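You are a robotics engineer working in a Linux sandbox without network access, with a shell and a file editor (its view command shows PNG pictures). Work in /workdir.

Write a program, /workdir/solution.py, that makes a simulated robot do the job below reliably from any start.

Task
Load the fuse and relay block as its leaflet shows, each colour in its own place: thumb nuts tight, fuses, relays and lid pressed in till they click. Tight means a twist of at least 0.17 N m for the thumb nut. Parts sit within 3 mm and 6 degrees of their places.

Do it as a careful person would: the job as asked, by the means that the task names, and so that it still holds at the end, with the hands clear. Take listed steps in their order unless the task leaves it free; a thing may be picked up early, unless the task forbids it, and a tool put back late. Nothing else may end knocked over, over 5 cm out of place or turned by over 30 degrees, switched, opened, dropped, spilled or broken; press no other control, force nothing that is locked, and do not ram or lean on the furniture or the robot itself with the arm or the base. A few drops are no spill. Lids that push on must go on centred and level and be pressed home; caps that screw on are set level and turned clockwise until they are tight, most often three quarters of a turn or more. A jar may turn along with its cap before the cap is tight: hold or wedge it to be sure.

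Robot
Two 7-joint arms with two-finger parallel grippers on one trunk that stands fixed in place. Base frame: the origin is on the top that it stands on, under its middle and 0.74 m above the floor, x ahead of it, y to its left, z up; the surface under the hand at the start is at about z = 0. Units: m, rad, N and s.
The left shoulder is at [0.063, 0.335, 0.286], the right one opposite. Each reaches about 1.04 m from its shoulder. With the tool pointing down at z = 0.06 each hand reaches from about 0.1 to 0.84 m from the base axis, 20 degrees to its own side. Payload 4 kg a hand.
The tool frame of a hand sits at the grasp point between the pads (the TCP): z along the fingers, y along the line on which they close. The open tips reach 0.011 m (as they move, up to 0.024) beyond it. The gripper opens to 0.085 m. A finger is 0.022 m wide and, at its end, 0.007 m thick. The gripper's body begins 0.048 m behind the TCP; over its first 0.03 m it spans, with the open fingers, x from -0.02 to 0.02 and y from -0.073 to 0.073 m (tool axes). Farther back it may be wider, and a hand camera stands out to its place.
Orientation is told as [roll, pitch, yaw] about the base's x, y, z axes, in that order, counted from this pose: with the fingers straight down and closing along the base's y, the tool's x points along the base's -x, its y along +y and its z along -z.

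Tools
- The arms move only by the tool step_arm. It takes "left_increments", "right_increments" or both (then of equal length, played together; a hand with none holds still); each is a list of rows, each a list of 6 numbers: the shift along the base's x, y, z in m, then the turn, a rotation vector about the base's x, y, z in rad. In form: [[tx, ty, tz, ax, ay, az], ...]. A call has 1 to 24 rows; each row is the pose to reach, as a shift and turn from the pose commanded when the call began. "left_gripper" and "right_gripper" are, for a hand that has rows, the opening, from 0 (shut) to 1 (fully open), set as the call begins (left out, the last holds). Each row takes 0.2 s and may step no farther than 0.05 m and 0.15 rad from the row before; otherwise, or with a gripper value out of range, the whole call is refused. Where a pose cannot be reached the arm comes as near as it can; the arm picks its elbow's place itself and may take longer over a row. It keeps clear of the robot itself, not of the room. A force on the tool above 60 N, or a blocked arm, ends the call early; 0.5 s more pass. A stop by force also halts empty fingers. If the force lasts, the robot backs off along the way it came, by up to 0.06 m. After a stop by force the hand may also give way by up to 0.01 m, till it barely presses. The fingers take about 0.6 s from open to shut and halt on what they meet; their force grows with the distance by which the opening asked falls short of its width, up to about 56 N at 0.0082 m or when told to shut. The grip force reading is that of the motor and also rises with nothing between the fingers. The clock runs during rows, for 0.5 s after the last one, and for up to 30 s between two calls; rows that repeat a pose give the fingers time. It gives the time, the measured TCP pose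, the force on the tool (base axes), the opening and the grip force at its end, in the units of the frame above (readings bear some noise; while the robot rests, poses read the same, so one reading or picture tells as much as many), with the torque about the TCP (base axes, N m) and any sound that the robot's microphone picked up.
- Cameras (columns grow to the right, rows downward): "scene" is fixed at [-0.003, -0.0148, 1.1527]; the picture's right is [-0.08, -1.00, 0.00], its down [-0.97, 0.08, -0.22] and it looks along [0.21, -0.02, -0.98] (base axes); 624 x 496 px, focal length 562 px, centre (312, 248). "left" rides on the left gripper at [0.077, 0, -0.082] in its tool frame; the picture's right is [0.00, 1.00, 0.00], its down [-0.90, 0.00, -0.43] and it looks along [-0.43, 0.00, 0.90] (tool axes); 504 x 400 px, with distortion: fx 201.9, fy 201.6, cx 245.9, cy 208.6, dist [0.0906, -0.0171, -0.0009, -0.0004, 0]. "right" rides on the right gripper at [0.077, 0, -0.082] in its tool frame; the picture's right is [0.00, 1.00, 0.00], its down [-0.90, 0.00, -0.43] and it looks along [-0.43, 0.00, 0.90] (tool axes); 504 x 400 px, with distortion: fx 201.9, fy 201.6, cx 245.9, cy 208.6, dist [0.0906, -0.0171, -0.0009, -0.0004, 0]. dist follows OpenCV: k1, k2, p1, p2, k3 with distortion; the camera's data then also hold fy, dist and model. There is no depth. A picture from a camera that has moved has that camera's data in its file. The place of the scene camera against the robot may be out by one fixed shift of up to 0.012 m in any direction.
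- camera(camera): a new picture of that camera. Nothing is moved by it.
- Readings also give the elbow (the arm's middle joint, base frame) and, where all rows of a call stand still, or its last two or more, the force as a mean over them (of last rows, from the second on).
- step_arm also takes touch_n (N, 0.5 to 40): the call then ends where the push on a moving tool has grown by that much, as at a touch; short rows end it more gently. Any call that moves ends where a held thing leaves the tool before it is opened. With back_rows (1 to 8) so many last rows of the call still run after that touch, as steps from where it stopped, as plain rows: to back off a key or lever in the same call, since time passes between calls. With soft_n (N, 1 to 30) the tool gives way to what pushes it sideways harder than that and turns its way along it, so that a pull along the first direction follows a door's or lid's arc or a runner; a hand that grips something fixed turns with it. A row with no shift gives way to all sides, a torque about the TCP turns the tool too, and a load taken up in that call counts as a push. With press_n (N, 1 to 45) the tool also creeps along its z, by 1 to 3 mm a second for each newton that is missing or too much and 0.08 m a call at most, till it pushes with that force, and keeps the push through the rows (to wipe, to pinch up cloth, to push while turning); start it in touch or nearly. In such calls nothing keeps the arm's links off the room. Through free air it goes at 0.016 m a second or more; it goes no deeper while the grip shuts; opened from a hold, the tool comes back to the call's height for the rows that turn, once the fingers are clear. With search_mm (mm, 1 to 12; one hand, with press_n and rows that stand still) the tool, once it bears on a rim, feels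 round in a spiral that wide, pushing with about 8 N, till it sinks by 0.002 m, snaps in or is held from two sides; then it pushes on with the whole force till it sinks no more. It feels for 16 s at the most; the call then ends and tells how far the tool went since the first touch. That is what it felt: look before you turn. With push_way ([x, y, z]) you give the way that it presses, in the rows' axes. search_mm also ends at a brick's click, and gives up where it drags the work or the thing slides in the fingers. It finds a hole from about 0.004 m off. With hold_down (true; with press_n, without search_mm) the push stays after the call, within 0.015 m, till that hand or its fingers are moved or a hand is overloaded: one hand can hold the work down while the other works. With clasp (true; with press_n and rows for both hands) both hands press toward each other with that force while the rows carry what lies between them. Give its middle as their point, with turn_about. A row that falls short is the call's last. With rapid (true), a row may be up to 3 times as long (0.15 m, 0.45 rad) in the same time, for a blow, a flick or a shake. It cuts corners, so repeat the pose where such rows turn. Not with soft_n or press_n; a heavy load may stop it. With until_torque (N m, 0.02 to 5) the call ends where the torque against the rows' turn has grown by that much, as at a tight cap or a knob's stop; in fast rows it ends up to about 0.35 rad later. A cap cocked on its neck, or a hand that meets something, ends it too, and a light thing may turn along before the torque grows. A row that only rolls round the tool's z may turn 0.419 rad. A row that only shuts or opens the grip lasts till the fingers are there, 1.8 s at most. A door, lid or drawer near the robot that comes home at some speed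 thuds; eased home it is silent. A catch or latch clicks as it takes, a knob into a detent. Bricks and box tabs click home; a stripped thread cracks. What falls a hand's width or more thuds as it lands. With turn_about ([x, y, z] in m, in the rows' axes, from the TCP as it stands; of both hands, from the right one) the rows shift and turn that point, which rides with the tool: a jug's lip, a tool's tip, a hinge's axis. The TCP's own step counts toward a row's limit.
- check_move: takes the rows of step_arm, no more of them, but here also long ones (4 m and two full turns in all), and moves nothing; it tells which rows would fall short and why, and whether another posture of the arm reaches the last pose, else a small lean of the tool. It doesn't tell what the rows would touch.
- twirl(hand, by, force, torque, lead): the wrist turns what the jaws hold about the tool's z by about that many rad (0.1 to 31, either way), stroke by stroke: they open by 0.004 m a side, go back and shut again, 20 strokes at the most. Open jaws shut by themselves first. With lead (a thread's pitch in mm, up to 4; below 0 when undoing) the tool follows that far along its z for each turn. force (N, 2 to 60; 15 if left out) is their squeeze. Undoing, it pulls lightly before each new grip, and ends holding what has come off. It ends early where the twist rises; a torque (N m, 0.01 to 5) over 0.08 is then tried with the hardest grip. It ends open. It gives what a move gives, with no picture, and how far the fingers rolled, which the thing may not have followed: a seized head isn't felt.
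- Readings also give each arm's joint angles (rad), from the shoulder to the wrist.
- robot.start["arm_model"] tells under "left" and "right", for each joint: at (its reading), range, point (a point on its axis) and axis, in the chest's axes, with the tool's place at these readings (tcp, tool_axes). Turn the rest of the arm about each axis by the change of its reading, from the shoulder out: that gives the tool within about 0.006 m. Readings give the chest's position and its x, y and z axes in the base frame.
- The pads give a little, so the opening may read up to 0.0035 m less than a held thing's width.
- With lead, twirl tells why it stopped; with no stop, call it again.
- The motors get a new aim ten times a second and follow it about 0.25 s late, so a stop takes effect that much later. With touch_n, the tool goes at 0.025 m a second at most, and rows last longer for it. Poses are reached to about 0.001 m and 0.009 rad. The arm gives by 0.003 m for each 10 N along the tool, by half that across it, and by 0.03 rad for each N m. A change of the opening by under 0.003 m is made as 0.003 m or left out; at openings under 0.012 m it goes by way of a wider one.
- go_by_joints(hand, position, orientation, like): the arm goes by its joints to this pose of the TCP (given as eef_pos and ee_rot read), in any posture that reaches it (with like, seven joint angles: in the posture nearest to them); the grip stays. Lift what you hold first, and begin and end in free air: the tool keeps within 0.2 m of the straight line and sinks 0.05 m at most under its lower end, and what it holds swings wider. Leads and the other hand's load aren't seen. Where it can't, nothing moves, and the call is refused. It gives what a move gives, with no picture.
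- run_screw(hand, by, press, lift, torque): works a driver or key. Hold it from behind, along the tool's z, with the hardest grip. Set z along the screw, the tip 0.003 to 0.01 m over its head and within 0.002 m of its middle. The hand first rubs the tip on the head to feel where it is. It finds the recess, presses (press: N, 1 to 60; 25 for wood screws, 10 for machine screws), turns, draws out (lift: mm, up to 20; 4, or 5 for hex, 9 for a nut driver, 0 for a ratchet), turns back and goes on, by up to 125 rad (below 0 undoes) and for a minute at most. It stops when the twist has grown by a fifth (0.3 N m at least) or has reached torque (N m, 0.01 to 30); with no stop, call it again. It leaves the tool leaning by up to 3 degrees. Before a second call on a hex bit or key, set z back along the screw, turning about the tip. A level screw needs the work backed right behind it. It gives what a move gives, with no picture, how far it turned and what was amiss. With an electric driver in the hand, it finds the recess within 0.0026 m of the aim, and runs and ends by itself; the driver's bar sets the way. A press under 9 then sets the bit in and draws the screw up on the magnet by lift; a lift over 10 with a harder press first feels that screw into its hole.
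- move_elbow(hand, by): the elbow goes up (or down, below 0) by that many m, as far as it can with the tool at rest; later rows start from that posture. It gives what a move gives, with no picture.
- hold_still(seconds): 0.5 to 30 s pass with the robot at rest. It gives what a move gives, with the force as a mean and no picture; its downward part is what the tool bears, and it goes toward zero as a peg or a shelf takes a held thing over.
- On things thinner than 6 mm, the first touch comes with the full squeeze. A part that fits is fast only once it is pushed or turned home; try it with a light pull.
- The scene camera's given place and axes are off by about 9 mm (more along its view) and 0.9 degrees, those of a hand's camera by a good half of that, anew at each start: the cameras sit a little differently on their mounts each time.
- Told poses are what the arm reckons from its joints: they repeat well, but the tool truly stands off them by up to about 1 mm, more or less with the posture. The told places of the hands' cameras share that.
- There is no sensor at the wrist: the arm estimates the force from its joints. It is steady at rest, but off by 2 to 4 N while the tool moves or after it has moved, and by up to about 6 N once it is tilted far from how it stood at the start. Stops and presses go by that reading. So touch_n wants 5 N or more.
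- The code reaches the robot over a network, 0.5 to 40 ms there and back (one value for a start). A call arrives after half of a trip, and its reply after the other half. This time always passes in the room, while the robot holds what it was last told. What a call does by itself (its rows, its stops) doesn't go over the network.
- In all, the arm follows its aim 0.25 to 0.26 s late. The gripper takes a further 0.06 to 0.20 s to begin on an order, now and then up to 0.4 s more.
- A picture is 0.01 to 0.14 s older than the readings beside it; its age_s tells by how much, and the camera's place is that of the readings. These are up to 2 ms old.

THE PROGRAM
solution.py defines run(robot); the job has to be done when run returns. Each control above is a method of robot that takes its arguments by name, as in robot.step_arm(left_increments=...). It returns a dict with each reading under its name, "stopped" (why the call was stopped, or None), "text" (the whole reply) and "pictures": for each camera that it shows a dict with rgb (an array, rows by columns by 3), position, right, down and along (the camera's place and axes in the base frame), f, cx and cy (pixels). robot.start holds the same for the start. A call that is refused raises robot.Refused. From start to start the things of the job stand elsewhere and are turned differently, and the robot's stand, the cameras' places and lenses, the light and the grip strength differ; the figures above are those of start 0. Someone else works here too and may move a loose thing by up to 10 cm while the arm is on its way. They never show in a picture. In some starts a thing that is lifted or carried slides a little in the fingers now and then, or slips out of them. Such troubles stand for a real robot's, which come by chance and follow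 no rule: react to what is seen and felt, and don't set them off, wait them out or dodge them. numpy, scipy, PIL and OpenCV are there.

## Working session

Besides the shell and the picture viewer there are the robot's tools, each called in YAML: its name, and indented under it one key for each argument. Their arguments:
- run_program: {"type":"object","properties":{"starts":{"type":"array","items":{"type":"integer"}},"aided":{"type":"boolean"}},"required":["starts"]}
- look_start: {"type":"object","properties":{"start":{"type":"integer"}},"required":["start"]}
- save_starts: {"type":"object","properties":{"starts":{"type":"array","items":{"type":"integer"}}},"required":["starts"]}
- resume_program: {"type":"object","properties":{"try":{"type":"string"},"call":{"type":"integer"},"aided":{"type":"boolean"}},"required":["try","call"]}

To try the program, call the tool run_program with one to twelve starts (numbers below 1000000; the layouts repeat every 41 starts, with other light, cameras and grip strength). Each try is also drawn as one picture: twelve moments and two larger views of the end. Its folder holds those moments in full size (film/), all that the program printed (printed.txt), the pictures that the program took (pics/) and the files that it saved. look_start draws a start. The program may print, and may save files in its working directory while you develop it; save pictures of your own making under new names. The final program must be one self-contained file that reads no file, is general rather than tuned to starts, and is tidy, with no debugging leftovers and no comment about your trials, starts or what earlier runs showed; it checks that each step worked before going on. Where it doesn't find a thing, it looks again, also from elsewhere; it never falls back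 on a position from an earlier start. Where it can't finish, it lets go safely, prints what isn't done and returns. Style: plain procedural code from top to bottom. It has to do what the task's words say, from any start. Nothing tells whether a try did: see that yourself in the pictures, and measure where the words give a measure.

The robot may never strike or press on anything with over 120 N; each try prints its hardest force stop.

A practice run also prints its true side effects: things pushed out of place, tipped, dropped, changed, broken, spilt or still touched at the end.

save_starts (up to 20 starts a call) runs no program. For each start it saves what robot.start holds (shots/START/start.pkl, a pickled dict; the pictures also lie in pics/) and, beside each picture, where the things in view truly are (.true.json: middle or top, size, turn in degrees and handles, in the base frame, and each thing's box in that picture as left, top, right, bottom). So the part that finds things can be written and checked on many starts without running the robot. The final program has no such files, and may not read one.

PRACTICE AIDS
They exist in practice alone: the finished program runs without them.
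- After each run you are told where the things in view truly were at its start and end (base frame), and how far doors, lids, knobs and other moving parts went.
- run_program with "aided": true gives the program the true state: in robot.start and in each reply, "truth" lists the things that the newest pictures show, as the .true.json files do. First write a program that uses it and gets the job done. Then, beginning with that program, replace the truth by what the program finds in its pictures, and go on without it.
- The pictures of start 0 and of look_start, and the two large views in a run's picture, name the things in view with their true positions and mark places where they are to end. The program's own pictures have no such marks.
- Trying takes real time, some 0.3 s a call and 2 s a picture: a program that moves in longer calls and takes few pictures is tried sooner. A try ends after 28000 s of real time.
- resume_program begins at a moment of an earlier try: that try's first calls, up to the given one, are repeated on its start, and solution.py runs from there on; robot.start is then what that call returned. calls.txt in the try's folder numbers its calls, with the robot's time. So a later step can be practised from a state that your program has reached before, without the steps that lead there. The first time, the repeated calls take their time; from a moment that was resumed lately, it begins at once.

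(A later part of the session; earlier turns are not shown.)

```bash
cd /workdir; cat src/55_fit.py src/60_leaflet.py
```

```text
# ---------------------------------------------------------------- finding things

def sight_of(view, points, blockers):
    """The colours that a view shows at these points, and whether they are in plain sight."""
    position, rotation = eye(view)
    pixels = project(view, points)
    plain = sample(unhidden(view), pixels, cv2.INTER_NEAREST) * ((points - position) @ rotation[:, 2] > 0.01)
    low = np.minimum(points.reshape(-1, 3).min(0), position)
    high = np.maximum(points.reshape(-1, 3).max(0), position)
    for a_box in blockers:
        span = np.abs(a_box[1]) @ a_box[2]
        if (a_box[0] + span > low).all() and (a_box[0] - span < high).all():
            plain[plain > 0] = ~crosses(position, points[plain > 0], a_box)
    return sample(evenly_lit(view), pixels), plain.astype(np.float32)


def on_to_the_top(view, points):
    """Where the sight lines through these points end."""
    origin = eye(view)[0]
    return origin + (points - origin) * (origin[2] / np.maximum(origin[2] - points[..., 2:], 0.01))


def in_line_with(view, points, boxes):
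    """Where the sight lines through these points meet one of the boxes, before or behind them."""
    origin, ends = eye(view)[0], on_to_the_top(view, points)
    return np.any([crosses(origin, ends, (*a_box[:2], a_box[2] + 0.002)) for a_box in boxes], 0)


def grey_behind(view, points, rgb, part=None):
    """Where a grey pixel may just as well belong to the block, the robot, the leaflet or the lid."""
    origin = eye(view)[0]
    on_deck = place(invert(block[view["name"]]), origin + (on_to_the_top(view, points) - origin) * (1 - DECK_Z / origin[2]))
    x, y = on_deck[..., 0], on_deck[..., 1]
    on_light = (np.abs(x) < DECK_HALF[0] - 0.003) & (np.abs(y) < DECK_HALF[1] - 0.003) & (rgb.mean(-1) < 0.75)
    for px, py, half_x, half_y in POCKETS + [(*np.mean(STUDS, 0), 0.016, 0.042)]:
        on_light &= (np.abs(x - px) > half_x + 0.002) | (np.abs(y - py) > half_y + 0.002)
    return ~on_light & in_line_with(view, points, sight_blockers(part, ("lid",)))


def sharpness(view, points):
    """1 for a point seen from straight above at 0.2 m, less from farther off or aslant."""
    toward = eye(view)[0] - points
    return 0.2 * toward[..., 2] / (toward * toward).sum(-1)


def overlay(views, points, colours):
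    """For each colour, its share at these points as all the views show it together."""
    sums, total = {colour: 0 for colour in colours}, 1e-3
    for view in views:
        rgb, plain = sight_of(view, points, sight_blockers())
        weight = plain * np.clip(sharpness(view, points), 0, 0.7).astype(np.float32) ** 3
        weight *= 1 - 0.9 * glare(rgb)
        total = total + weight
        for colour in colours:
            share = share_of(colour, rgb) * weight
            if colour in ("black", "grey"):
                share[share > 0] *= ~grey_behind(view, points[share > 0], rgb[share > 0])
            sums[colour] = sums[colour] + share
    return {colour: sums[colour] / total for colour in colours}


def best_views(views, points, count, blockers):
    """The views that show these points best, from ways that differ."""
    middle = points.mean(0)
    scores = np.array([sight_of(view, points, blockers)[1].mean() ** 2 * min(sharpness(view, middle), 1.2) for view in views])
    ways, chosen = unit(np.array([eye(view)[0] for view in views]) - middle), []
    while len(chosen) < count and scores.max() > 0.01:
        chosen.append(views[scores.argmax()])
        scores *= ramp(length(ways - ways[scores.argmax()]), 0, 0.7)
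    return chosen


def scorer(part, views, screen, half, blockers, support=0.0):
    """Makes a function that tells, for poses of a thing, how much of the right colour less how much of
    the wrong colour its outline holds, and the outline's area. Both are reckoned on a screen near it."""
    cell, sheets = half / 70, []
    points = plane(screen, half, half, cell)
    twins = [part_boxes(other)[0] for other in others_near(part, screen[0], np.inf) if other["colour"] == part["colour"]]
    for view in views:
        rgb, plain = sight_of(view, points, blockers)
        shares = [share_of(layer[0] or part["colour"], rgb) for layer in SHAPES[part["kind"]]]
        maps = [(share - 0.5) * plain for share in shares]
        maps[1:] = [0.7 * layer * (1 - shares[0] * (layer < 0)) for layer in maps[1:]]
        if part["colour"] in ("black", "grey"):
            maps[0] *= ~((maps[0] > 0) & grey_behind(view, points, rgb, part))
        else:
            hue, saturation, _ = tints(rgb)
            pale = 0.4 * of_hue(part["colour"], hue) * ramp(saturation, 0.04, 0.09) - 0.1
            maps[0] += glare(rgb) * np.maximum(pale * plain - maps[0], 0)
        if part["kind"] == "thumb nut":
            maps[0] += shares[1] * np.maximum(0.25 * plain - maps[0], 0)
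        if part["kind"] == "fuse":
            maps[1] *= ~((maps[1] > 0) & grey_behind(view, points, rgb, part))
        maps[0] *= ~((maps[0] > 0) & in_line_with(view, points, twins))
        sums = [(np.cumsum(layer, 1) - layer / 2).astype(np.float32) for layer in maps]
        toward = (eye(view)[0] - screen[0]) @ screen[1]
        sheets.append((toward, sums, min(abs(toward[2]) / (toward @ toward), 7)))
    along = (np.arange(8 if half < 0.1 else 24)[:, None] + 0.5) / (8 if half < 0.1 else 24)

    def score(poses):
        right = area = 0
        for layer, (corner_points, edges, faces) in enumerate(meshes(part["kind"])):
            world = place(poses, corner_points)
            world[..., 2] = np.maximum(world[..., 2], support)
            local = (world - screen[0]) @ screen[1]
            for origin, sums, weight in sheets:
                flat = origin[:2] + (local[..., :2] - origin[:2]) * origin[2] / (origin[2] - local[..., 2:])
                flat = np.clip(flat[..., ::-1] / cell + 70, 0, 140).astype(np.float32)
                start, way = flat[:, edges[:, 0]], flat[:, edges[:, 1]] - flat[:, edges[:, 0]]
                pixels = (start[:, :, None] + along.astype(np.float32) * way[:, :, None]).reshape(len(flat), -1, 2)
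                inside = (sample(sums[layer], pixels).reshape(len(flat), len(edges), -1).mean(2) * way[..., 1]) @ faces.T
                sizes = ((start[..., 0] + way[..., 0] / 2) * way[..., 1]) @ faces.T
                right = right + weight * (inside * np.sign(sizes)).sum(1)
                area = area + weight * np.abs(sizes).sum(1) * (0.35 if layer else 0.5)
        scale = cell ** 2 / sum(sheet[2] for sheet in sheets)
        return right * scale, area * scale

    return score


def improve(score, poses, spread, keep=(8, 4, 2, 1), settle=None):
    """Climbs from the best of the poses by ever smaller random changes. The spread is a matrix whose
    rows are the changes allowed, each a shift and a turn. Gives the best pose, its score and its fill."""
    settle = settle or (lambda tried: tried)
    weights, poses = np.log(8.5 / np.arange(1, 9)), settle(poses)
    for stage, count in enumerate(keep):
        poses = pick_out(poses, np.argsort(-score(poses)[0])[:count])
        count = len(poses[0])
        for size in 0.78 ** np.arange(3 * stage, 3 * stage + (3 if count > 1 else 5)):
            changes = RANDOM.normal(size=(count, 16, len(spread))) @ spread * size
            changes = np.concatenate([changes, -changes], 1)
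            tried = moved((np.repeat(poses[0], 32, 0), np.repeat(poses[1], 32, 0)), changes.reshape(-1, 6))
            best = np.argsort(-score(settle(tried))[0].reshape(count, 32))[:, :8]
            poses = settle(moved(poses, weights @ changes[np.arange(count)[:, None], best] / weights.sum()))
    right, area = score(poses)
    return pick_out(poses, 0), right[0], right[0] / max(area[0], 1e-9)


def support_at(position):
    """The height of what lies under a place: the top, a rack, the lid or the block."""
    boxes = fixtures["block"][1::2] + [part_boxes(part)[0] for part in parts if part["kind"] in ("rack", "lid") and part["pose"]]
    return max([0] + [middle[2] + half[2] for middle, rotation, half in boxes
                      if (np.abs((position - middle) @ rotation) < half)[:2].all()])


def others_near(part, position, reach):
    return [other for other in parts if other is not part and other["pose"] and 0.012 < length(other["pose"][0] - position) < reach]


def neighbours(part, position):
    return sight_blockers(part) + [part_boxes(other)[0] for other in others_near(part, position, 0.07)]


def spread_for(kind):
    size = length(part_outline(kind)).max()
    return size, np.diag([0.002 + size / 50] * 3 + [0.003 / size + 0.02] * 3)


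def may_lean(part, pose):
    outline = place(pose, part_outline(part["kind"]))
    return any(box_distance(outline, a_box).min() < 0.004 for a_box in sight_blockers(part) + obstacles(part))


def fit_thing(part, views, position, reach=0.004):
    """The pose of a thing near a position: (pose, score, fill). It lies in its usual way, unless it fits
    clearly better on another side, standing in a slot or leaning on a neighbour."""
    kind = part["kind"]
    size, spread = spread_for(kind)
    support = support_at(position) if size < 0.1 else 0
    position = np.r_[position[:2], max(position[2], support + 0.009)]
    blockers = neighbours(part, position)
    views = best_views(views, position + corners(size * np.array([0.6, 0.6, 0.1])), 4, blockers)
    if not views:
        return None, 0, 0
    score = scorer(part, views, (position, np.eye(3)), 1.5 * size + 0.022 + reach, blockers, support)

    def resting_at(level):
        return lambda poses: resting(kind, poses[0][:, 0], poses[0][:, 1], poses[1], level)

    def lying_on(sides, level):
        dx, dy, yaw, side = combinations([-reach, 0, reach], [-reach, 0, reach], np.arange(24) * np.pi / 12, range(len(sides)))
        poses = position + np.stack([dx, dy, 0 * dx], 1), about_z(yaw) @ sides[side]
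        return improve(score, poses, spread[[0, 1, 5]], settle=resting_at(level))

    fits = [(1.0, lying_on(SIDES[kind][:1], support))]
    if size < 0.1 and fits[0][1][2] > (-0.15 if part.get("dropped") else 0.1):
        fits.append((0.95 if part.get("dropped") else 0.86, lying_on(SIDES[kind][1:], support)))
        if support or may_lean(part, fits[0][1][0]):
            starts = joined(*[moved(fit[0], RANDOM.normal(size=(150, 6)) @ spread * 2) for _, fit in fits])
            fits.append((0.86, improve(score, starts, spread[[0, 1, 3, 4, 5]], settle=resting_at(support))))
        if support and kind in PLUGS:
            fits.append((1.0, lying_on(UPRIGHT[None], support - PIN_LENGTH)))
        if support == DECK_Z and kind in PLUGS:
            fits.append((0.95, lying_on(UPSIDE_DOWN[None], POCKET_FLOOR_Z)))
    pose, right, fill = max(fits, key=lambda entry: entry[0] * entry[1][1])[1]
    if size < 0.1:
        around = score((pose[0] + about_z(np.arange(8) * np.pi / 4) @ X * 0.026, np.repeat([pose[1]], 8, 0)))
        blend = max(np.sort(around[0] / np.maximum(around[1], 1e-9))[-3], 0)
        right, fill = right * (1 - blend), fill - blend
    return pose, right, fill


def refit(part, view, guess):
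    """A thing's pose by a single close view, with its tilt as guessed. Gives the pose and its fill."""
    size, spread = spread_for(part["kind"])
    position, rotation = guess
    spread = spread[[0, 1] if part["kind"] == "thumb nut" and abs(rotation[2, 2]) > 0.95 else [0, 1, 5]]
    score = scorer(part, [view], (position, np.eye(3)), 1.5 * size + 0.02, neighbours(part, position),
                   support_at(position) if size < 0.1 else 0)
    starts = moved(guess, RANDOM.normal(size=(60, len(spread))) @ spread)
    return improve(score, starts, spread * 0.6, (3, 2, 1, 1))[::2]


def peaks(share, points, size, count):
    """The patches of this size in a map that stand out most from their surroundings: (strength, middle)."""
    cells = int(size / length(points[0, 1] - points[0, 0])) | 1
    full = cv2.GaussianBlur(cv2.blur(share, (cells, cells)) - cv2.blur(share, (4 * cells + 1,) * 2), (0, 0), cells / 6)
    full, found = full * on_top(points), []
    while len(found) < count and full.max() > 0.12:
        row, column = np.unravel_index(full.argmax(), full.shape)
        found.append((full.max(), points[row, column]))
        cv2.circle(full, (int(column), int(row)), int(1.3 * cells), 0, -1)
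    return found


def on_top(points, margin=0.015):
    local = place(invert(block["left"]), points)
    return (np.abs(local[..., 0] - 0.025) < 0.395 - margin) & (np.abs(local[..., 1]) < 0.6 - margin)


def search(wanted, views, middle, half, heights=(0.009, 0.02)):
    """Gives poses to those of the wanted things that the views show within a rectangle.
    Where two kinds share a colour, a patch of it goes to the kind that fits it better."""
    sorts = sorted({(part["kind"], part["colour"]) for part in parts for other in wanted if part["colour"] == other["colour"]})
    grids = [plane((middle * [1, 1, 0] + height * Z, np.eye(3)), *half, 0.003) for height in heights]
    maps, found = [overlay(views, points, {colour for _, colour in sorts}) for points in grids], []
    for kind, colour in sorts:
        size = 0.8 * np.sort(np.ptp(meshes(kind)[0][0], axis=0))[1]
        alike = [part for part in parts if part["colour"] == colour]
        spots = [peak for points, shares in zip(grids, maps) for peak in peaks(shares[colour], points, size, len(alike) + 1)]
        taken = [part["pose"][0] for part in alike if part["pose"]]
        for _, spot in sorted(spots, key=lambda peak: -peak[0]):
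            if all(length(spot - other) > size for other in taken):
                taken.append(spot)
                stand_in = {"kind": kind, "colour": colour, "dropped": any(part.get("dropped") for part in alike)}
                found.append((*fit_thing(stand_in, views, spot), kind, colour))
    taken = [part["pose"][0] for part in parts if part["pose"]]
    for pose, _, fill, kind, colour in sorted(found, key=lambda entry: -entry[1]):
        if fill > 0.3 and all(length(pose[0] - other) > 0.017 for other in taken):
            taken.append(pose[0])
            for part in [p for p in wanted if (p["kind"], p["colour"], p["pose"]) == (kind, colour, None)][:1]:
                part["pose"] = pose
# ---------------------------------------------------------------- the leaflet

def usual_board(frame):
    slope = turn(-LEAFLET_SLOPE * Y)
    return chain(frame, (0.2 * X + LEAFLET_LENGTH / 2 * slope[:, 0], slope))


def find_leaflet(views):
    """The pose of the leaflet's board, which leans behind the block; its stand becomes a fixture."""
    fixtures.pop("leaflet", None)
    guess = usual_board(block["left"])
    lower_half = place(guess, np.array([(x, y, 0) for x in (-0.15, -0.1, -0.05) for y in np.linspace(-0.22, 0.22, 7)]))
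    chosen = sum([best_views(views, lower_half[lower_half @ Y * side > guess[0][1] * side], 3, sight_blockers())
                  for side in (-1, 1)], [])
    score = scorer({"kind": "leaflet", "colour": "grey"}, chosen, guess, 0.3, sight_blockers())
    spread = np.diag([0.012, 0.012, 0, 0, 0, 0.04])[[0, 1, 5]]
    board = improve(score, moved(guess, RANDOM.normal(size=(200, 3)) @ spread * 2), spread)[0]
    set_leaflet_boxes(board)
    return board


def set_leaflet_boxes(board):
    half = np.array([LEAFLET_LENGTH, LEAFLET_WIDTH]) / 2 + 0.003
    foot = board[0] - LEAFLET_LENGTH / 2 * board[1][:, 0], board[1] @ turn(LEAFLET_SLOPE * Y)
    fixtures["leaflet"] = [box(board, (0, 0, -0.047), (*half, 0.05)), box(foot, (0.11, 0, 0), (0.1, half[1], 0.012))]


def plan_colours(view, board):
    """Finds the leaflet's drawing of the loaded block from above, and reads the colour in each pocket."""
    cell = 0.0008
    rgb, plain = sight_of(view, plane(board, LEAFLET_LENGTH / 2, LEAFLET_WIDTH / 2, cell), [])
    vivid = np.minimum(tints(rgb)[1], 0.5) * plain
    spots, best = POCKETS + [(*np.mean(STUDS, 0), 0.011, 0.036)], (0.45, None)
    for scale, yaw in itertools.product(np.arange(0.3, 0.56, 0.015), np.radians([-3, -1.5, 0, 1.5, 3])):
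        points = plane(flat_pose(0, 0, -yaw), *DECK_HALF, cell / scale)
        patches = [(np.abs(points[..., :2] - spot[:2]) < spot[2:]).all(2) for spot in spots]
        drawing = np.sum(patches, 0, np.float32)
        fit = cv2.matchTemplate(vivid, drawing, cv2.TM_CCOEFF_NORMED)
        fit *= cv2.matchTemplate(1 - plain, np.ones_like(drawing), cv2.TM_CCORR) < 0.5
        row, column = np.unravel_index(fit.argmax(), fit.shape)
        window = slice(row, row + points.shape[0]), slice(column, column + points.shape[1])
        if fit.max() > best[0]:
            best = fit.max(), np.array([np.median(rgb[window][patch], 0) for patch in patches[:-1]])
    if best[1] is None:
        return None
    hue, saturation, _ = tints(best[1])
    colours = []
    for pockets, stock in ((slice(0, 8), FUSE_COLOURS * 2), (slice(8, None), RELAY_COLOURS * 2)):
        likeness = np.array([ramp(saturation, 0.2, 0.08) if colour == "black" else ramp(saturation, 0.08, 0.2)
                             * ramp(np.abs((hue - HUES[colour][0] + 180) % 360 - 180), 45, 10) for colour in stock]).T[pockets]
        rows, chosen = linear_sum_assignment(-likeness)
        if likeness[rows, chosen].min() < 0.4:
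            return None
        colours += [stock[k] for k in chosen]
    return colours


def read_leaflet(robot, board):
    """The colours that the leaflet asks for, pocket by pocket; None if no picture shows them."""
    corner = place(board, np.array([[-0.3 * LEAFLET_LENGTH, -LEAFLET_WIDTH / 3, 0]]))[0]
    facing = np.arctan2(board[1][1, 2], board[1][0, 2])
    for distance in (0.17, 0.21, 0.15, 0.26):
        bearing, elevation, spin = combinations(facing + np.array([0, -0.5, 0.5]), np.radians([62, 50, 40]), [0, np.pi])
        for hand in sorted(HANDS, key=lambda name: length(shoulder[name] - corner)):
            poses = free_for_looking(hand, looking_at(corner, distance, bearing, elevation, spin))
            slant = length(unit(chain(poses, (CAMERA_IN_TOOL, CAMERA_AXES))[0] - corner) - board[1][:, 2])
            for k in np.argsort(slant + strain(hand, poses))[:2]:
                if reach_out(robot, hand, pick_out(poses, k), FULL_OPENING):
                    colours = plan_colours(snap(robot, hand), board)
                    if colours:
                        return colours
    return None
```

```bash
cd /workdir; cat src/65_grips.py src/70_handling.py
```

```text
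# ---------------------------------------------------------------- choosing grips

@functools.cache
def grips(kind):
    """Ways to hold a kind of thing, as a table of arrays: the tool's pose in the thing's frame, the width
    held, a value for how well the pads bear, and a number shared by grips of the same orientation."""
    groups = []
    for frame, middle, half in GRIP_FACES[kind]:
        half = np.array(half) / 1000
        face = plane((np.zeros(3), ON_ITS_EDGE), half[0] - 0.0003, half[2] - 0.0003, 0.0008).reshape(-1, 3)
        across, depth = combinations(np.arange(-8, 9) * 0.002, np.arange(-6, 16) * 0.001)
        for angle, flip in itertools.product(np.radians(np.arange(0, 360, 15)), (0, np.pi)):
            rotation = turn(angle * Y) @ TOOL_DOWN @ about_z(flip)
            x, _, z = (face @ rotation).T
            area = ((np.abs(x - across[:, None]) < 0.011) & (z < depth[:, None])).mean(1) * 4 * half[0] * half[2]
            tcp = np.stack([across, 0 * across, depth - tip_reach(2 * half[1])], 1)
            groups.append(among({
                "position": tcp @ (frame @ rotation).T + np.array(middle) / 1000,
                "rotation": np.repeat([frame @ rotation], len(area), 0),
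                "width": np.full(len(area), 2 * half[1]), "sort": np.full(len(area), len(groups)),
                "endwise": np.full(len(area), frame is ON_ITS_EDGE and kind in PLUGS),
                "value": 3 * np.sqrt(ramp(area, 3e-5, 2e-4)) - 40 * np.abs(across) - 2 * (frame is ON_ITS_EDGE),
            }, area > 4e-5))
    return {name: np.concatenate([group[name] for group in groups]) for name in groups[0]}


def among(table, index):
    return {name: values[index] for name, values in table.items()}


def valued(table, change):
    """The grips with their values changed, without those that have become impossible."""
    return among(dict(table, value=table["value"] + change), np.isfinite(table["value"] + change))


def best_of_each_sort(table, count):
    order = np.argsort(-table["value"])
    order = order[np.sort(np.unique(table["sort"][order], return_index=True)[1])]
    return [among(table, k) for k in order[:count]]


def tools_for(pose, grip):
    return chain(pose, (grip["position"], grip["rotation"]))


def off_the_top(pose, table):
    """The grips that come from above and keep the fingertips off the top, with the thing at this pose."""
    position, rotation = tools_for(pose, table)
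    x, y, z = rotation[:, 2].T
    tips = position[:, 2] + tip_reach(table["width"]) * z - 0.011 * np.abs(x) - (table["width"] / 2 + 0.012) * np.abs(y)
    palm = position[:, 2] - 0.094 * z - np.maximum(0.046 * x, -0.09 * x) - 0.017
    usable = (tips > 0.0012) & (palm > 0) & (z < -0.2) & (np.abs(y) < np.where(table["endwise"], 0.12, 0.55))
    return among(table, usable)


def room(tools, widths, boxes):
    """How much room the hand has at each pose, opened so wide, and on its way down to it."""
    least = np.zeros(len(tools[0]))
    for width in np.unique(widths):
        each, balls = np.flatnonzero(np.broadcast_to(widths, least.shape) == width), hand_balls(width)
        for some in np.array_split(each, len(each) // 400 + 1) if len(each) else []:
            poses = pick_out(tools, some)
            least[some] = np.minimum(clearance(None, poses, balls, boxes, -0.006),
                                     clearance(None, shifted(poses, HOVER * Z), balls[balls[:, 3] > 0.02], boxes))
    return least


def tightness(least):
    return np.where(least > 0.0008, 2.5 * ramp(least, 0.006, 0.0008), np.inf)


def fitting_grips(part, pose, seat):
    """Per hand, the grips that can take a thing from the top at this pose and set it into the block."""
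    kind = part["kind"]
    table = off_the_top(pose, grips(kind))
    lean = np.arccos(np.clip(-table["rotation"][:, 2, 2], -1, 1))
    if kind in PLUGS:
        table = valued(table, np.where(lean < 0.8, -ramp(lean, 0.55, 0.8), -np.inf))
    else:
        tips = table["position"] + tip_reach(table["width"])[:, None] * table["rotation"][:, :, 2]
        table = among(table, (lean < 0.01) & (length(tips - GRIP_DEPTH[kind] * Z) < 0.0005))
    table = among(table, np.tile(np.arange(len(table["value"])), 2))
    table["turn"] = np.repeat([0, np.pi], len(table["value"]) // 2)
    table["sort"] = 2 * table["sort"] + (table["turn"] > 0)
    tools = tools_for(chain(seat, (np.zeros(3), about_z(table["turn"]))), table)
    cost = 0.3 * tightness(room(tools, table["width"] + 0.007, obstacles(part)))
    return {hand: valued(table, -cost - strain(hand, tools)) for hand in HANDS} if len(cost) else {}


def with_gaps(part, pose, table, gaps):
    """The grips that fit between the thing's neighbours, each with the best gap for the open fingers."""
    tools, boxes = tools_for(pose, table), obstacles(part)
    costs = np.full((len(gaps), len(table["value"])), np.inf)
    for k, gap in enumerate(gaps):
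        left = costs.min(0) > 250 * (0.008 - gap)
        costs[k, left] = tightness(room(pick_out(tools, left), table["width"][left] + 2 * gap, boxes)) + 250 * (0.008 - gap)
    return valued(dict(table, gap=np.array(gaps)[costs.argmin(0)]), -costs.min(0))


def within_reach(hand, pose, table):
    return valued(table, -strain(hand, tools_for(pose, table))) if len(table["value"]) else table


def direct_plans(part, seat):
    """Plans that take a thing from where it lies straight into the block, the best first."""
    plans = []
    for hand, table in fitting_grips(part, part["pose"], seat).items():
        table = with_gaps(part, part["pose"], within_reach(hand, part["pose"], table), (0.008, 0.005))
        plans += [dict(grip, hand=hand) for grip in best_of_each_sort(table, 4)]
    return sorted(plans, key=lambda plan: -plan["value"])


def set_down_turns(part):
    """The turns with which a thing may be set down, in groups, the best first. In the first group it comes
    to lie in its usual way; each later group is a halfway stop toward the one before."""
    kind, rotation = part["kind"], part["pose"][1]
    up = rotation[2]
    if kind in PLUGS:
        return [[ON_ITS_FACE, ON_ITS_FACE @ about_z(np.pi)][::1 if up[0] > 0 else -1], [rotation]]
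    axes = [np.cross(unit(up * [1, 1, 0]), Z)] if kind == "thumb nut" and abs(up[2]) < 0.9 else [Y, -Y]
    tipped = [turn(angle * axis) for angle in np.radians(RIGHTS_ITSELF.get(kind, [])) for axis in axes if np.cos(angle) > up[2]]
    on_edge = [[turn(np.pi / 2 * axes[0])]] if kind == "thumb nut" and up[2] < -0.5 else []
    return [[UPRIGHT] + tipped] + on_edge + [[rotation]]


def turning_grips(kind, pose, side):
    """The grips that can take a thing at this pose and set it down so turned."""
    laid = resting(kind, 0, 0, side)
    table = off_the_top(pose, off_the_top(laid, grips(kind)))
    return valued(table, -0.75 * (2 + tools_for(pose, table)[1][:, 2, 2] + tools_for(laid, table)[1][:, 2, 2]))


def bare_spots(part):
    """Places on the top with room for this thing, however it is turned."""
    size = spread_for(part["kind"])[0]
    points = plane(shifted(block["left"], 0.05 * X + 0.005 * Z), 0.28, 0.52, 0.04).reshape(-1, 3)
    space = np.min([box_distance(points, a_box) for a_box in obstacles(part) + sight_blockers(part)], 0)
    return points[(space > min(size + 0.018, 0.15)) & on_top(points, min(size + 0.05, 0.13))]


def free_spots(part, side, tables):
    """Places and yaws at which a thing lying on this side could be taken with either hand's grips, with their values."""
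    boxes, points = obstacles(part), bare_spots(part)
    spot, yaws = combinations(np.arange(len(points)), np.arange(12) * np.pi / 6)
    poses = resting(part["kind"], points[spot, 0], points[spot, 1], about_z(yaws) @ side)
    values = np.full(len(spot), -np.inf)
    for hand, table in tables.items():
        for grip in best_of_each_sort(table, 2):
            tools = tools_for(poses, grip)
            value = grip["value"] - 2 * strain(hand, tools)
            left = value > np.maximum(values, value.max() - 3)
            value[left] -= 2 * tightness(room(pick_out(tools, left), grip["width"] + 0.024, boxes))
            values[left] = np.maximum(values[left], value[left])
    return points[spot], yaws, values


def laying_plans(part, side, points, yaws, values):
    """Plans that set a thing down, so turned, at one of these places and yaws."""
    kind, pose, plans = part["kind"], part["pose"], []
    poses = resting(kind, points[:, 0], points[:, 1], about_z(yaws) @ side)
    table = with_gaps(part, pose, turning_grips(kind, pose, side), (0.008, 0.005, 0.003))
    for hand in HANDS:
        for grip in best_of_each_sort(within_reach(hand, pose, table), 4):
            tools = tools_for(poses, grip)
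            total = grip["value"] + values - strain(hand, tools)
            best = np.argsort(-total)[:40]
            total = total[best] - tightness(room(pick_out(tools, best), grip["width"] + 0.012, obstacles(part)))
            if grip["value"] > POOR_GRIP and np.isfinite(total.max()):
                plans.append(dict(grip, hand=hand, value=total.max(), spot=pick_out(poses, best[total.argmax()])))
    return plans


def staging_plan(part, seat):
    """The best plan to lay a thing out on the bare top, ready to go into the block or else to be turned further."""
    kind, onward = part["kind"], None
    for sides in set_down_turns(part):
        lying = resting(kind, 0, 0, sides[0] if onward else SIDES[kind][0])
        if onward:
            tables = dict.fromkeys(HANDS, max((turning_grips(kind, lying, side) for side in onward),
                                              key=lambda table: table["value"].max(initial=-np.inf)))
        else:
            tables = fitting_grips(part, lying, seat)
        points, yaws, values = free_spots(part, lying[1], tables)
        values = values - length(points - part["pose"][0]) - 2 * length(points - seat[0]) + RANDOM.uniform(0, 0.3, len(values))
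        spots = np.argsort(-values)[:min(np.isfinite(values).sum(), 400)]
        for side in sides if len(spots) else []:
            plans = laying_plans(part, side, points[spots], yaws[spots], values[spots])
            if plans:
                return max(plans, key=lambda plan: plan["value"])
        onward = sides
    return None


def nudge_plan(part):
    """The best way to push a thing toward open space with the shut fingertips: hand, tool pose and stroke."""
    middle, outline, boxes = part["pose"][0], place(part["pose"], part_outline(part["kind"])), obstacles(part)
    heading, yaw, lean, height, far = combinations(np.radians(np.arange(0, 360, 15)), np.arange(4) * np.pi / 2, [-0.3, 0, 0.3],
                                                   support_at(middle) + np.array([0.0025, 0.012]), [0.035, 0.06, 0.1])
    way = about_z(heading) @ X
    rotation = about_z(heading) @ turn(np.outer(lean, X)) @ about_z(yaw) @ TOOL_DOWN
    height = height + 0.011 * np.abs(lean)
    behind = np.where(outline[:, 2:] > height + 0.003, (middle - outline) @ way.T, 0).max(0)
    tips = middle * [1, 1, 0] - (behind[:, None] + 0.014) * way + np.outer(height, Z)
    tools, strokes = (tips - tip_reach(0) * rotation[:, :, 2], rotation), (far[:, None] + 0.004) * way
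    path = outline + np.multiply.outer(np.linspace(0, 1, 9), far[:, None] * way)[:, :, None]
    near = [a_box for a_box in boxes + sight_blockers(part) if box_distance(middle, a_box) < 0.17]
    space = np.min([box_distance(path, a_box).min(-1) for a_box in near] + [np.ones(path.shape[:2])], 0)
    cost = np.where((behind > 0.003) & (space.min(0) > min(space[0, 0], 0) - 0.0015) & on_top(middle + strokes, 0.06),
                    3 * ramp(space[-1], 0.03, 0) + 8 * far + np.abs(lean) + 40 * height, np.inf)
    left = np.isfinite(cost)
    cost[left] += tightness(np.min([room(shifted(pick_out(tools, left), share * strokes[left]), 0.0, boxes)
                                    for share in np.linspace(0, 1, 5)], 0))
    costs = {hand: cost + np.maximum(strain(hand, tools), strain(hand, shifted(tools, strokes))) for hand in HANDS}
    hand = min(HANDS, key=lambda name: costs[name].min())
    k = costs[hand].argmin()
    return (hand, pick_out(tools, k), strokes[k]) if np.isfinite(costs[hand][k]) else None
# ---------------------------------------------------------------- taking things and setting them down

def lose(part, near, dropped=False):
    part.update(pose=None, near=near, dropped=dropped or part["dropped"], laid_out=False)


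def hard_to_read(part):
    """Whether a thing leans, or lies on the block or the lid, so that its pins may not show."""
    position, rotation = part["pose"]
    return part["kind"] != "lid" and (support_at(position) >= DECK_Z or np.abs(rotation[2]).max() < 0.97)


def close_ups(robot, target, count, distances=(0.19, 0.25)):
    """Pictures of a place from nearby, from ways that differ."""
    circle = np.radians(np.arange(0, 360, 30)) + RANDOM.uniform(0, 0.5)
    bearing, elevation, spin, distance = combinations(circle, np.radians([50, 65, 80]), [0, np.pi], distances)
    candidates = looking_at(target, distance, bearing, elevation, spin)
    points = plane((target, np.eye(3)), 0.04, 0.04, 0.02).reshape(-1, 3)
    poses = {hand: free_for_looking(hand, candidates) for hand in HANDS}
    quality = {hand: np.sqrt(sight_quality(poses[hand], points)).mean(1) / (1 + strain(hand, poses[hand]))
               for hand in HANDS if len(poses[hand][0])}
    if not quality:
        return []
    hand, views = max(quality, key=lambda name: np.sort(quality[name])[-12:].sum()), []
    ways = unit(chain(poses[hand], (CAMERA_IN_TOOL, CAMERA_AXES))[0] - target)
    for _ in range(count + 2):
        k = int(quality[hand].argmax())
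        quality[hand] *= ramp(length(ways - ways[k]), 0, 0.8)
        if len(views) < count and reach_out(robot, hand, pick_out(poses[hand], k), FULL_OPENING):
            views.append(snap(robot, hand))
    return views


def look_closer(robot, part):
    pose, _, fill = fit_thing(part, close_ups(robot, part["pose"][0], 3), part["pose"][0])
    if fill > 0.3:
        part["pose"] = pose
    elif fill < -0.1:
        lose(part, part["pose"][0])


def look_for(robot, part):
    """Looks for a thing that isn't where it was: close by, and then all over the top."""
    heights = SEARCH_HEIGHTS.get(part["kind"], (0.009, 0.02, 0.03, 0.054))
    if part.get("near") is not None:
        near = part.pop("near") * [1, 1, 0]
        near = near + (support_at(near) + 0.015) * Z
        reach = 0.14 + spread_for(part["kind"])[0]
        search([part], close_ups(robot, near, 3), near, (reach, reach), heights)
    if not part["pose"]:
        for hand in HANDS:
            park(robot, hand)
        middle = block["left"][0] + 0.025 * X
        search([part], survey(robot, middle, (0.36, 0.66), 0.006), middle, (0.39, 0.59), heights)
        part["roughly"] = True
    if part["pose"] and (part.pop("roughly", False) or part["dropped"]):
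        look_closer(robot, part)


def still_there(part, view):
    """Checks a thing's pose in a close view, and improves it. A poor view doesn't count against a
    thing that has been looked for once and found in the same place."""
    pose, fill = refit(part, view, part["pose"])
    if part["kind"] in PLUGS:
        end_for_end, other_fill = refit(part, view, chain(pose, (PIN_LENGTH * Z, UPSIDE_DOWN)))
        if other_fill > max(fill + 0.12, 0.45):
            part["pose"] = end_for_end
            return False
    shift, angle = gap_between(pose, part["pose"])
    doubted = part.pop("doubted", None)
    if fill > 0.04 and shift < 0.006 and angle < 0.25:
        part["pose"] = pose
    elif doubted is None or length(doubted - part["pose"][0]) > 0.005:
        part["doubted"] = part["pose"][0]
        lose(part, part["pose"][0])
    return part["pose"] is not None


def rise(robot, hand, height, width=None):
    return go_straight(robot, hand, shifted(tool_pose(hand), height * Z), width, pace=0.02)


def lower(robot, hand, goal, pace=0.003):
    """Lowers the hand to the goal, or till it touches something. Gives how far it stayed above the goal."""
    go_straight(robot, hand, goal, pace=pace, touch_n=7)
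    return tool_pose(hand)[0][2] - goal[0][2]


def still_held(robot, hand):
    """Checks the grip. If the thing is gone, it is marked as lost and the hand is drawn up."""
    if -0.0045 < opening(hand) - held[hand]["width"] < 0.004:
        return True
    lose(held.pop(hand)["part"], tool_pose(hand)[0], dropped=True)
    rise(robot, hand, HOVER, opening(hand) + 0.015)
    return False


def take(robot, part, plan):
    """Goes over a thing, looks at it again, and lifts it. Tells whether it is in the hand."""
    hand, wide, goal = plan["hand"], plan["width"] + 2 * plan["gap"], tools_for(part["pose"], plan)
    if not reach_out(robot, hand, shifted(goal, HOVER * Z), wide, goal) or not still_there(part, snap(robot, hand)):
        return False
    goal = tools_for(part["pose"], plan)
    setbacks.append((hand, goal))
    if room((goal[0][None], goal[1][None]), wide, obstacles(part))[0] < -0.001:
        return False
    go_straight(robot, hand, shifted(goal, HOVER * Z))
    if lower(robot, hand, goal) > 0.003:
        rise(robot, hand, HOVER)
        lose(part, part["pose"][0])
        return False
    if now["stopped"]:
        rise(robot, hand, 0.001)
    set_fingers(robot, hand, 0)
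    position, rotation = invert((plan["position"], plan["rotation"]))
    position = position + (goal[0] - tool_pose(hand)[0]) @ goal[1] * [1, 0, 1]
    held[hand] = {"part": part, "pose": (position, rotation), "width": plan["width"],
                  "lay": plan["spot"][1] if "spot" in plan else part["pose"][1]}
    part.update(dropped=hard_to_read(part), pose=None, laid_out=False)
    if not still_held(robot, hand):
        return False
    if go_straight(robot, hand, shifted(tool_pose(hand), 0.012 * Z), pace=0.004, touch_n=25) and still_held(robot, hand):
        let_go(robot, hand, plan["gap"])
        lose(part, part["pose"][0], dropped=True)
    if hand in held:
        rise(robot, hand, HOVER - 0.012)
        if still_held(robot, hand):
            setbacks.pop()
    return hand in held


def carry(robot, hand, goal, height):
    """Takes the held thing to so high over the tool pose given. Tells whether it got there."""
    there = travel(robot, hand, shifted(goal, height * Z), None, goal)
    return still_held(robot, hand) and there


def let_go(robot, hand, gap):
    """Opens the fingers and draws them up; the thing is taken to be where the hand had it."""
    entry = held.pop(hand)
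    entry["part"]["pose"] = chain(tool_pose(hand), entry["pose"])
    set_fingers(robot, hand, opening(hand) + 2 * gap)
    rise(robot, hand, HOVER)


def set_down(robot, hand, spot):
    """Lays the held thing on the top and sees how it has come to lie. Tells whether the hand is empty."""
    part, goal = held[hand]["part"], chain(spot, invert(held[hand]["pose"]))
    if not carry(robot, hand, goal, HOVER):
        return hand not in held
    lower(robot, hand, shifted(goal, 0.0003 * Z))
    let_go(robot, hand, 0.006)
    part["dropped"] |= length(spot[1][2] * [0, 1, 1] if part["kind"] in PLUGS else spot[1][2, :2]) > 0.1
    part["pose"] = spot
    if part["dropped"]:
        lose(part, spot[0])
    else:
        still_there(part, snap(robot, hand))
    part["laid_out"] = True
    return True


def put_aside(robot, hand):
    """Lays the held thing on a free spot, turned as near to its usual way as the grip allows."""
    entry = held[hand]
    part, grip = entry["part"], dict(zip(("position", "rotation"), invert(entry["pose"])))
    points = bare_spots(part)
    spot, yaws = combinations(np.arange(len(points)), np.arange(12) * np.pi / 6)
    poses = resting(part["kind"], points[spot, 0], points[spot, 1], about_z(yaws) @ entry["lay"])
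    tools = tools_for(poses, grip)
    cost = strain(hand, tools) + 3 * length(poses[0] - tool_pose(hand)[0]) + tightness(room(tools, entry["width"] + 0.012, obstacles()))
    for k in np.argsort(cost)[:40:8]:
        if hand in held:
            set_down(robot, hand, pick_out(poses, k))
    if hand in held:
        lower(robot, hand, shifted(tool_pose(hand), -tool_pose(hand)[0][2] * Z))
        let_go(robot, hand, 0.006)
        lose(part, part["pose"][0], dropped=True)


def lay_out(robot, part, seat):
    """Moves a thing to where it can be taken for fitting. Tells whether there was a way to try."""
    plan = staging_plan(part, seat)
    if plan and take(robot, part, plan) and not set_down(robot, plan["hand"], plan["spot"]):
        put_aside(robot, plan["hand"])
    return bool(plan)


def nudge(robot, part):
    """Pushes a thing that no grip can take toward open space. Tells whether there was a way to try."""
    plan = nudge_plan(part)
    if plan:
        hand, start, stroke = plan
        if reach_out(robot, hand, shifted(start, HOVER * Z), 0.0, start):
            if lower(robot, hand, start) < 0.002:
                go_straight(robot, hand, shifted(start, stroke), pace=0.003, touch_n=9)
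            way = tool_pose(hand)[0] - start[0]
            go_straight(robot, hand, shifted(tool_pose(hand), -0.003 * unit(stroke)))
            rise(robot, hand, HOVER)
            lose(part, part["pose"][0] + way, dropped=True)
            setbacks.append((hand, start))
    return bool(plan)
```

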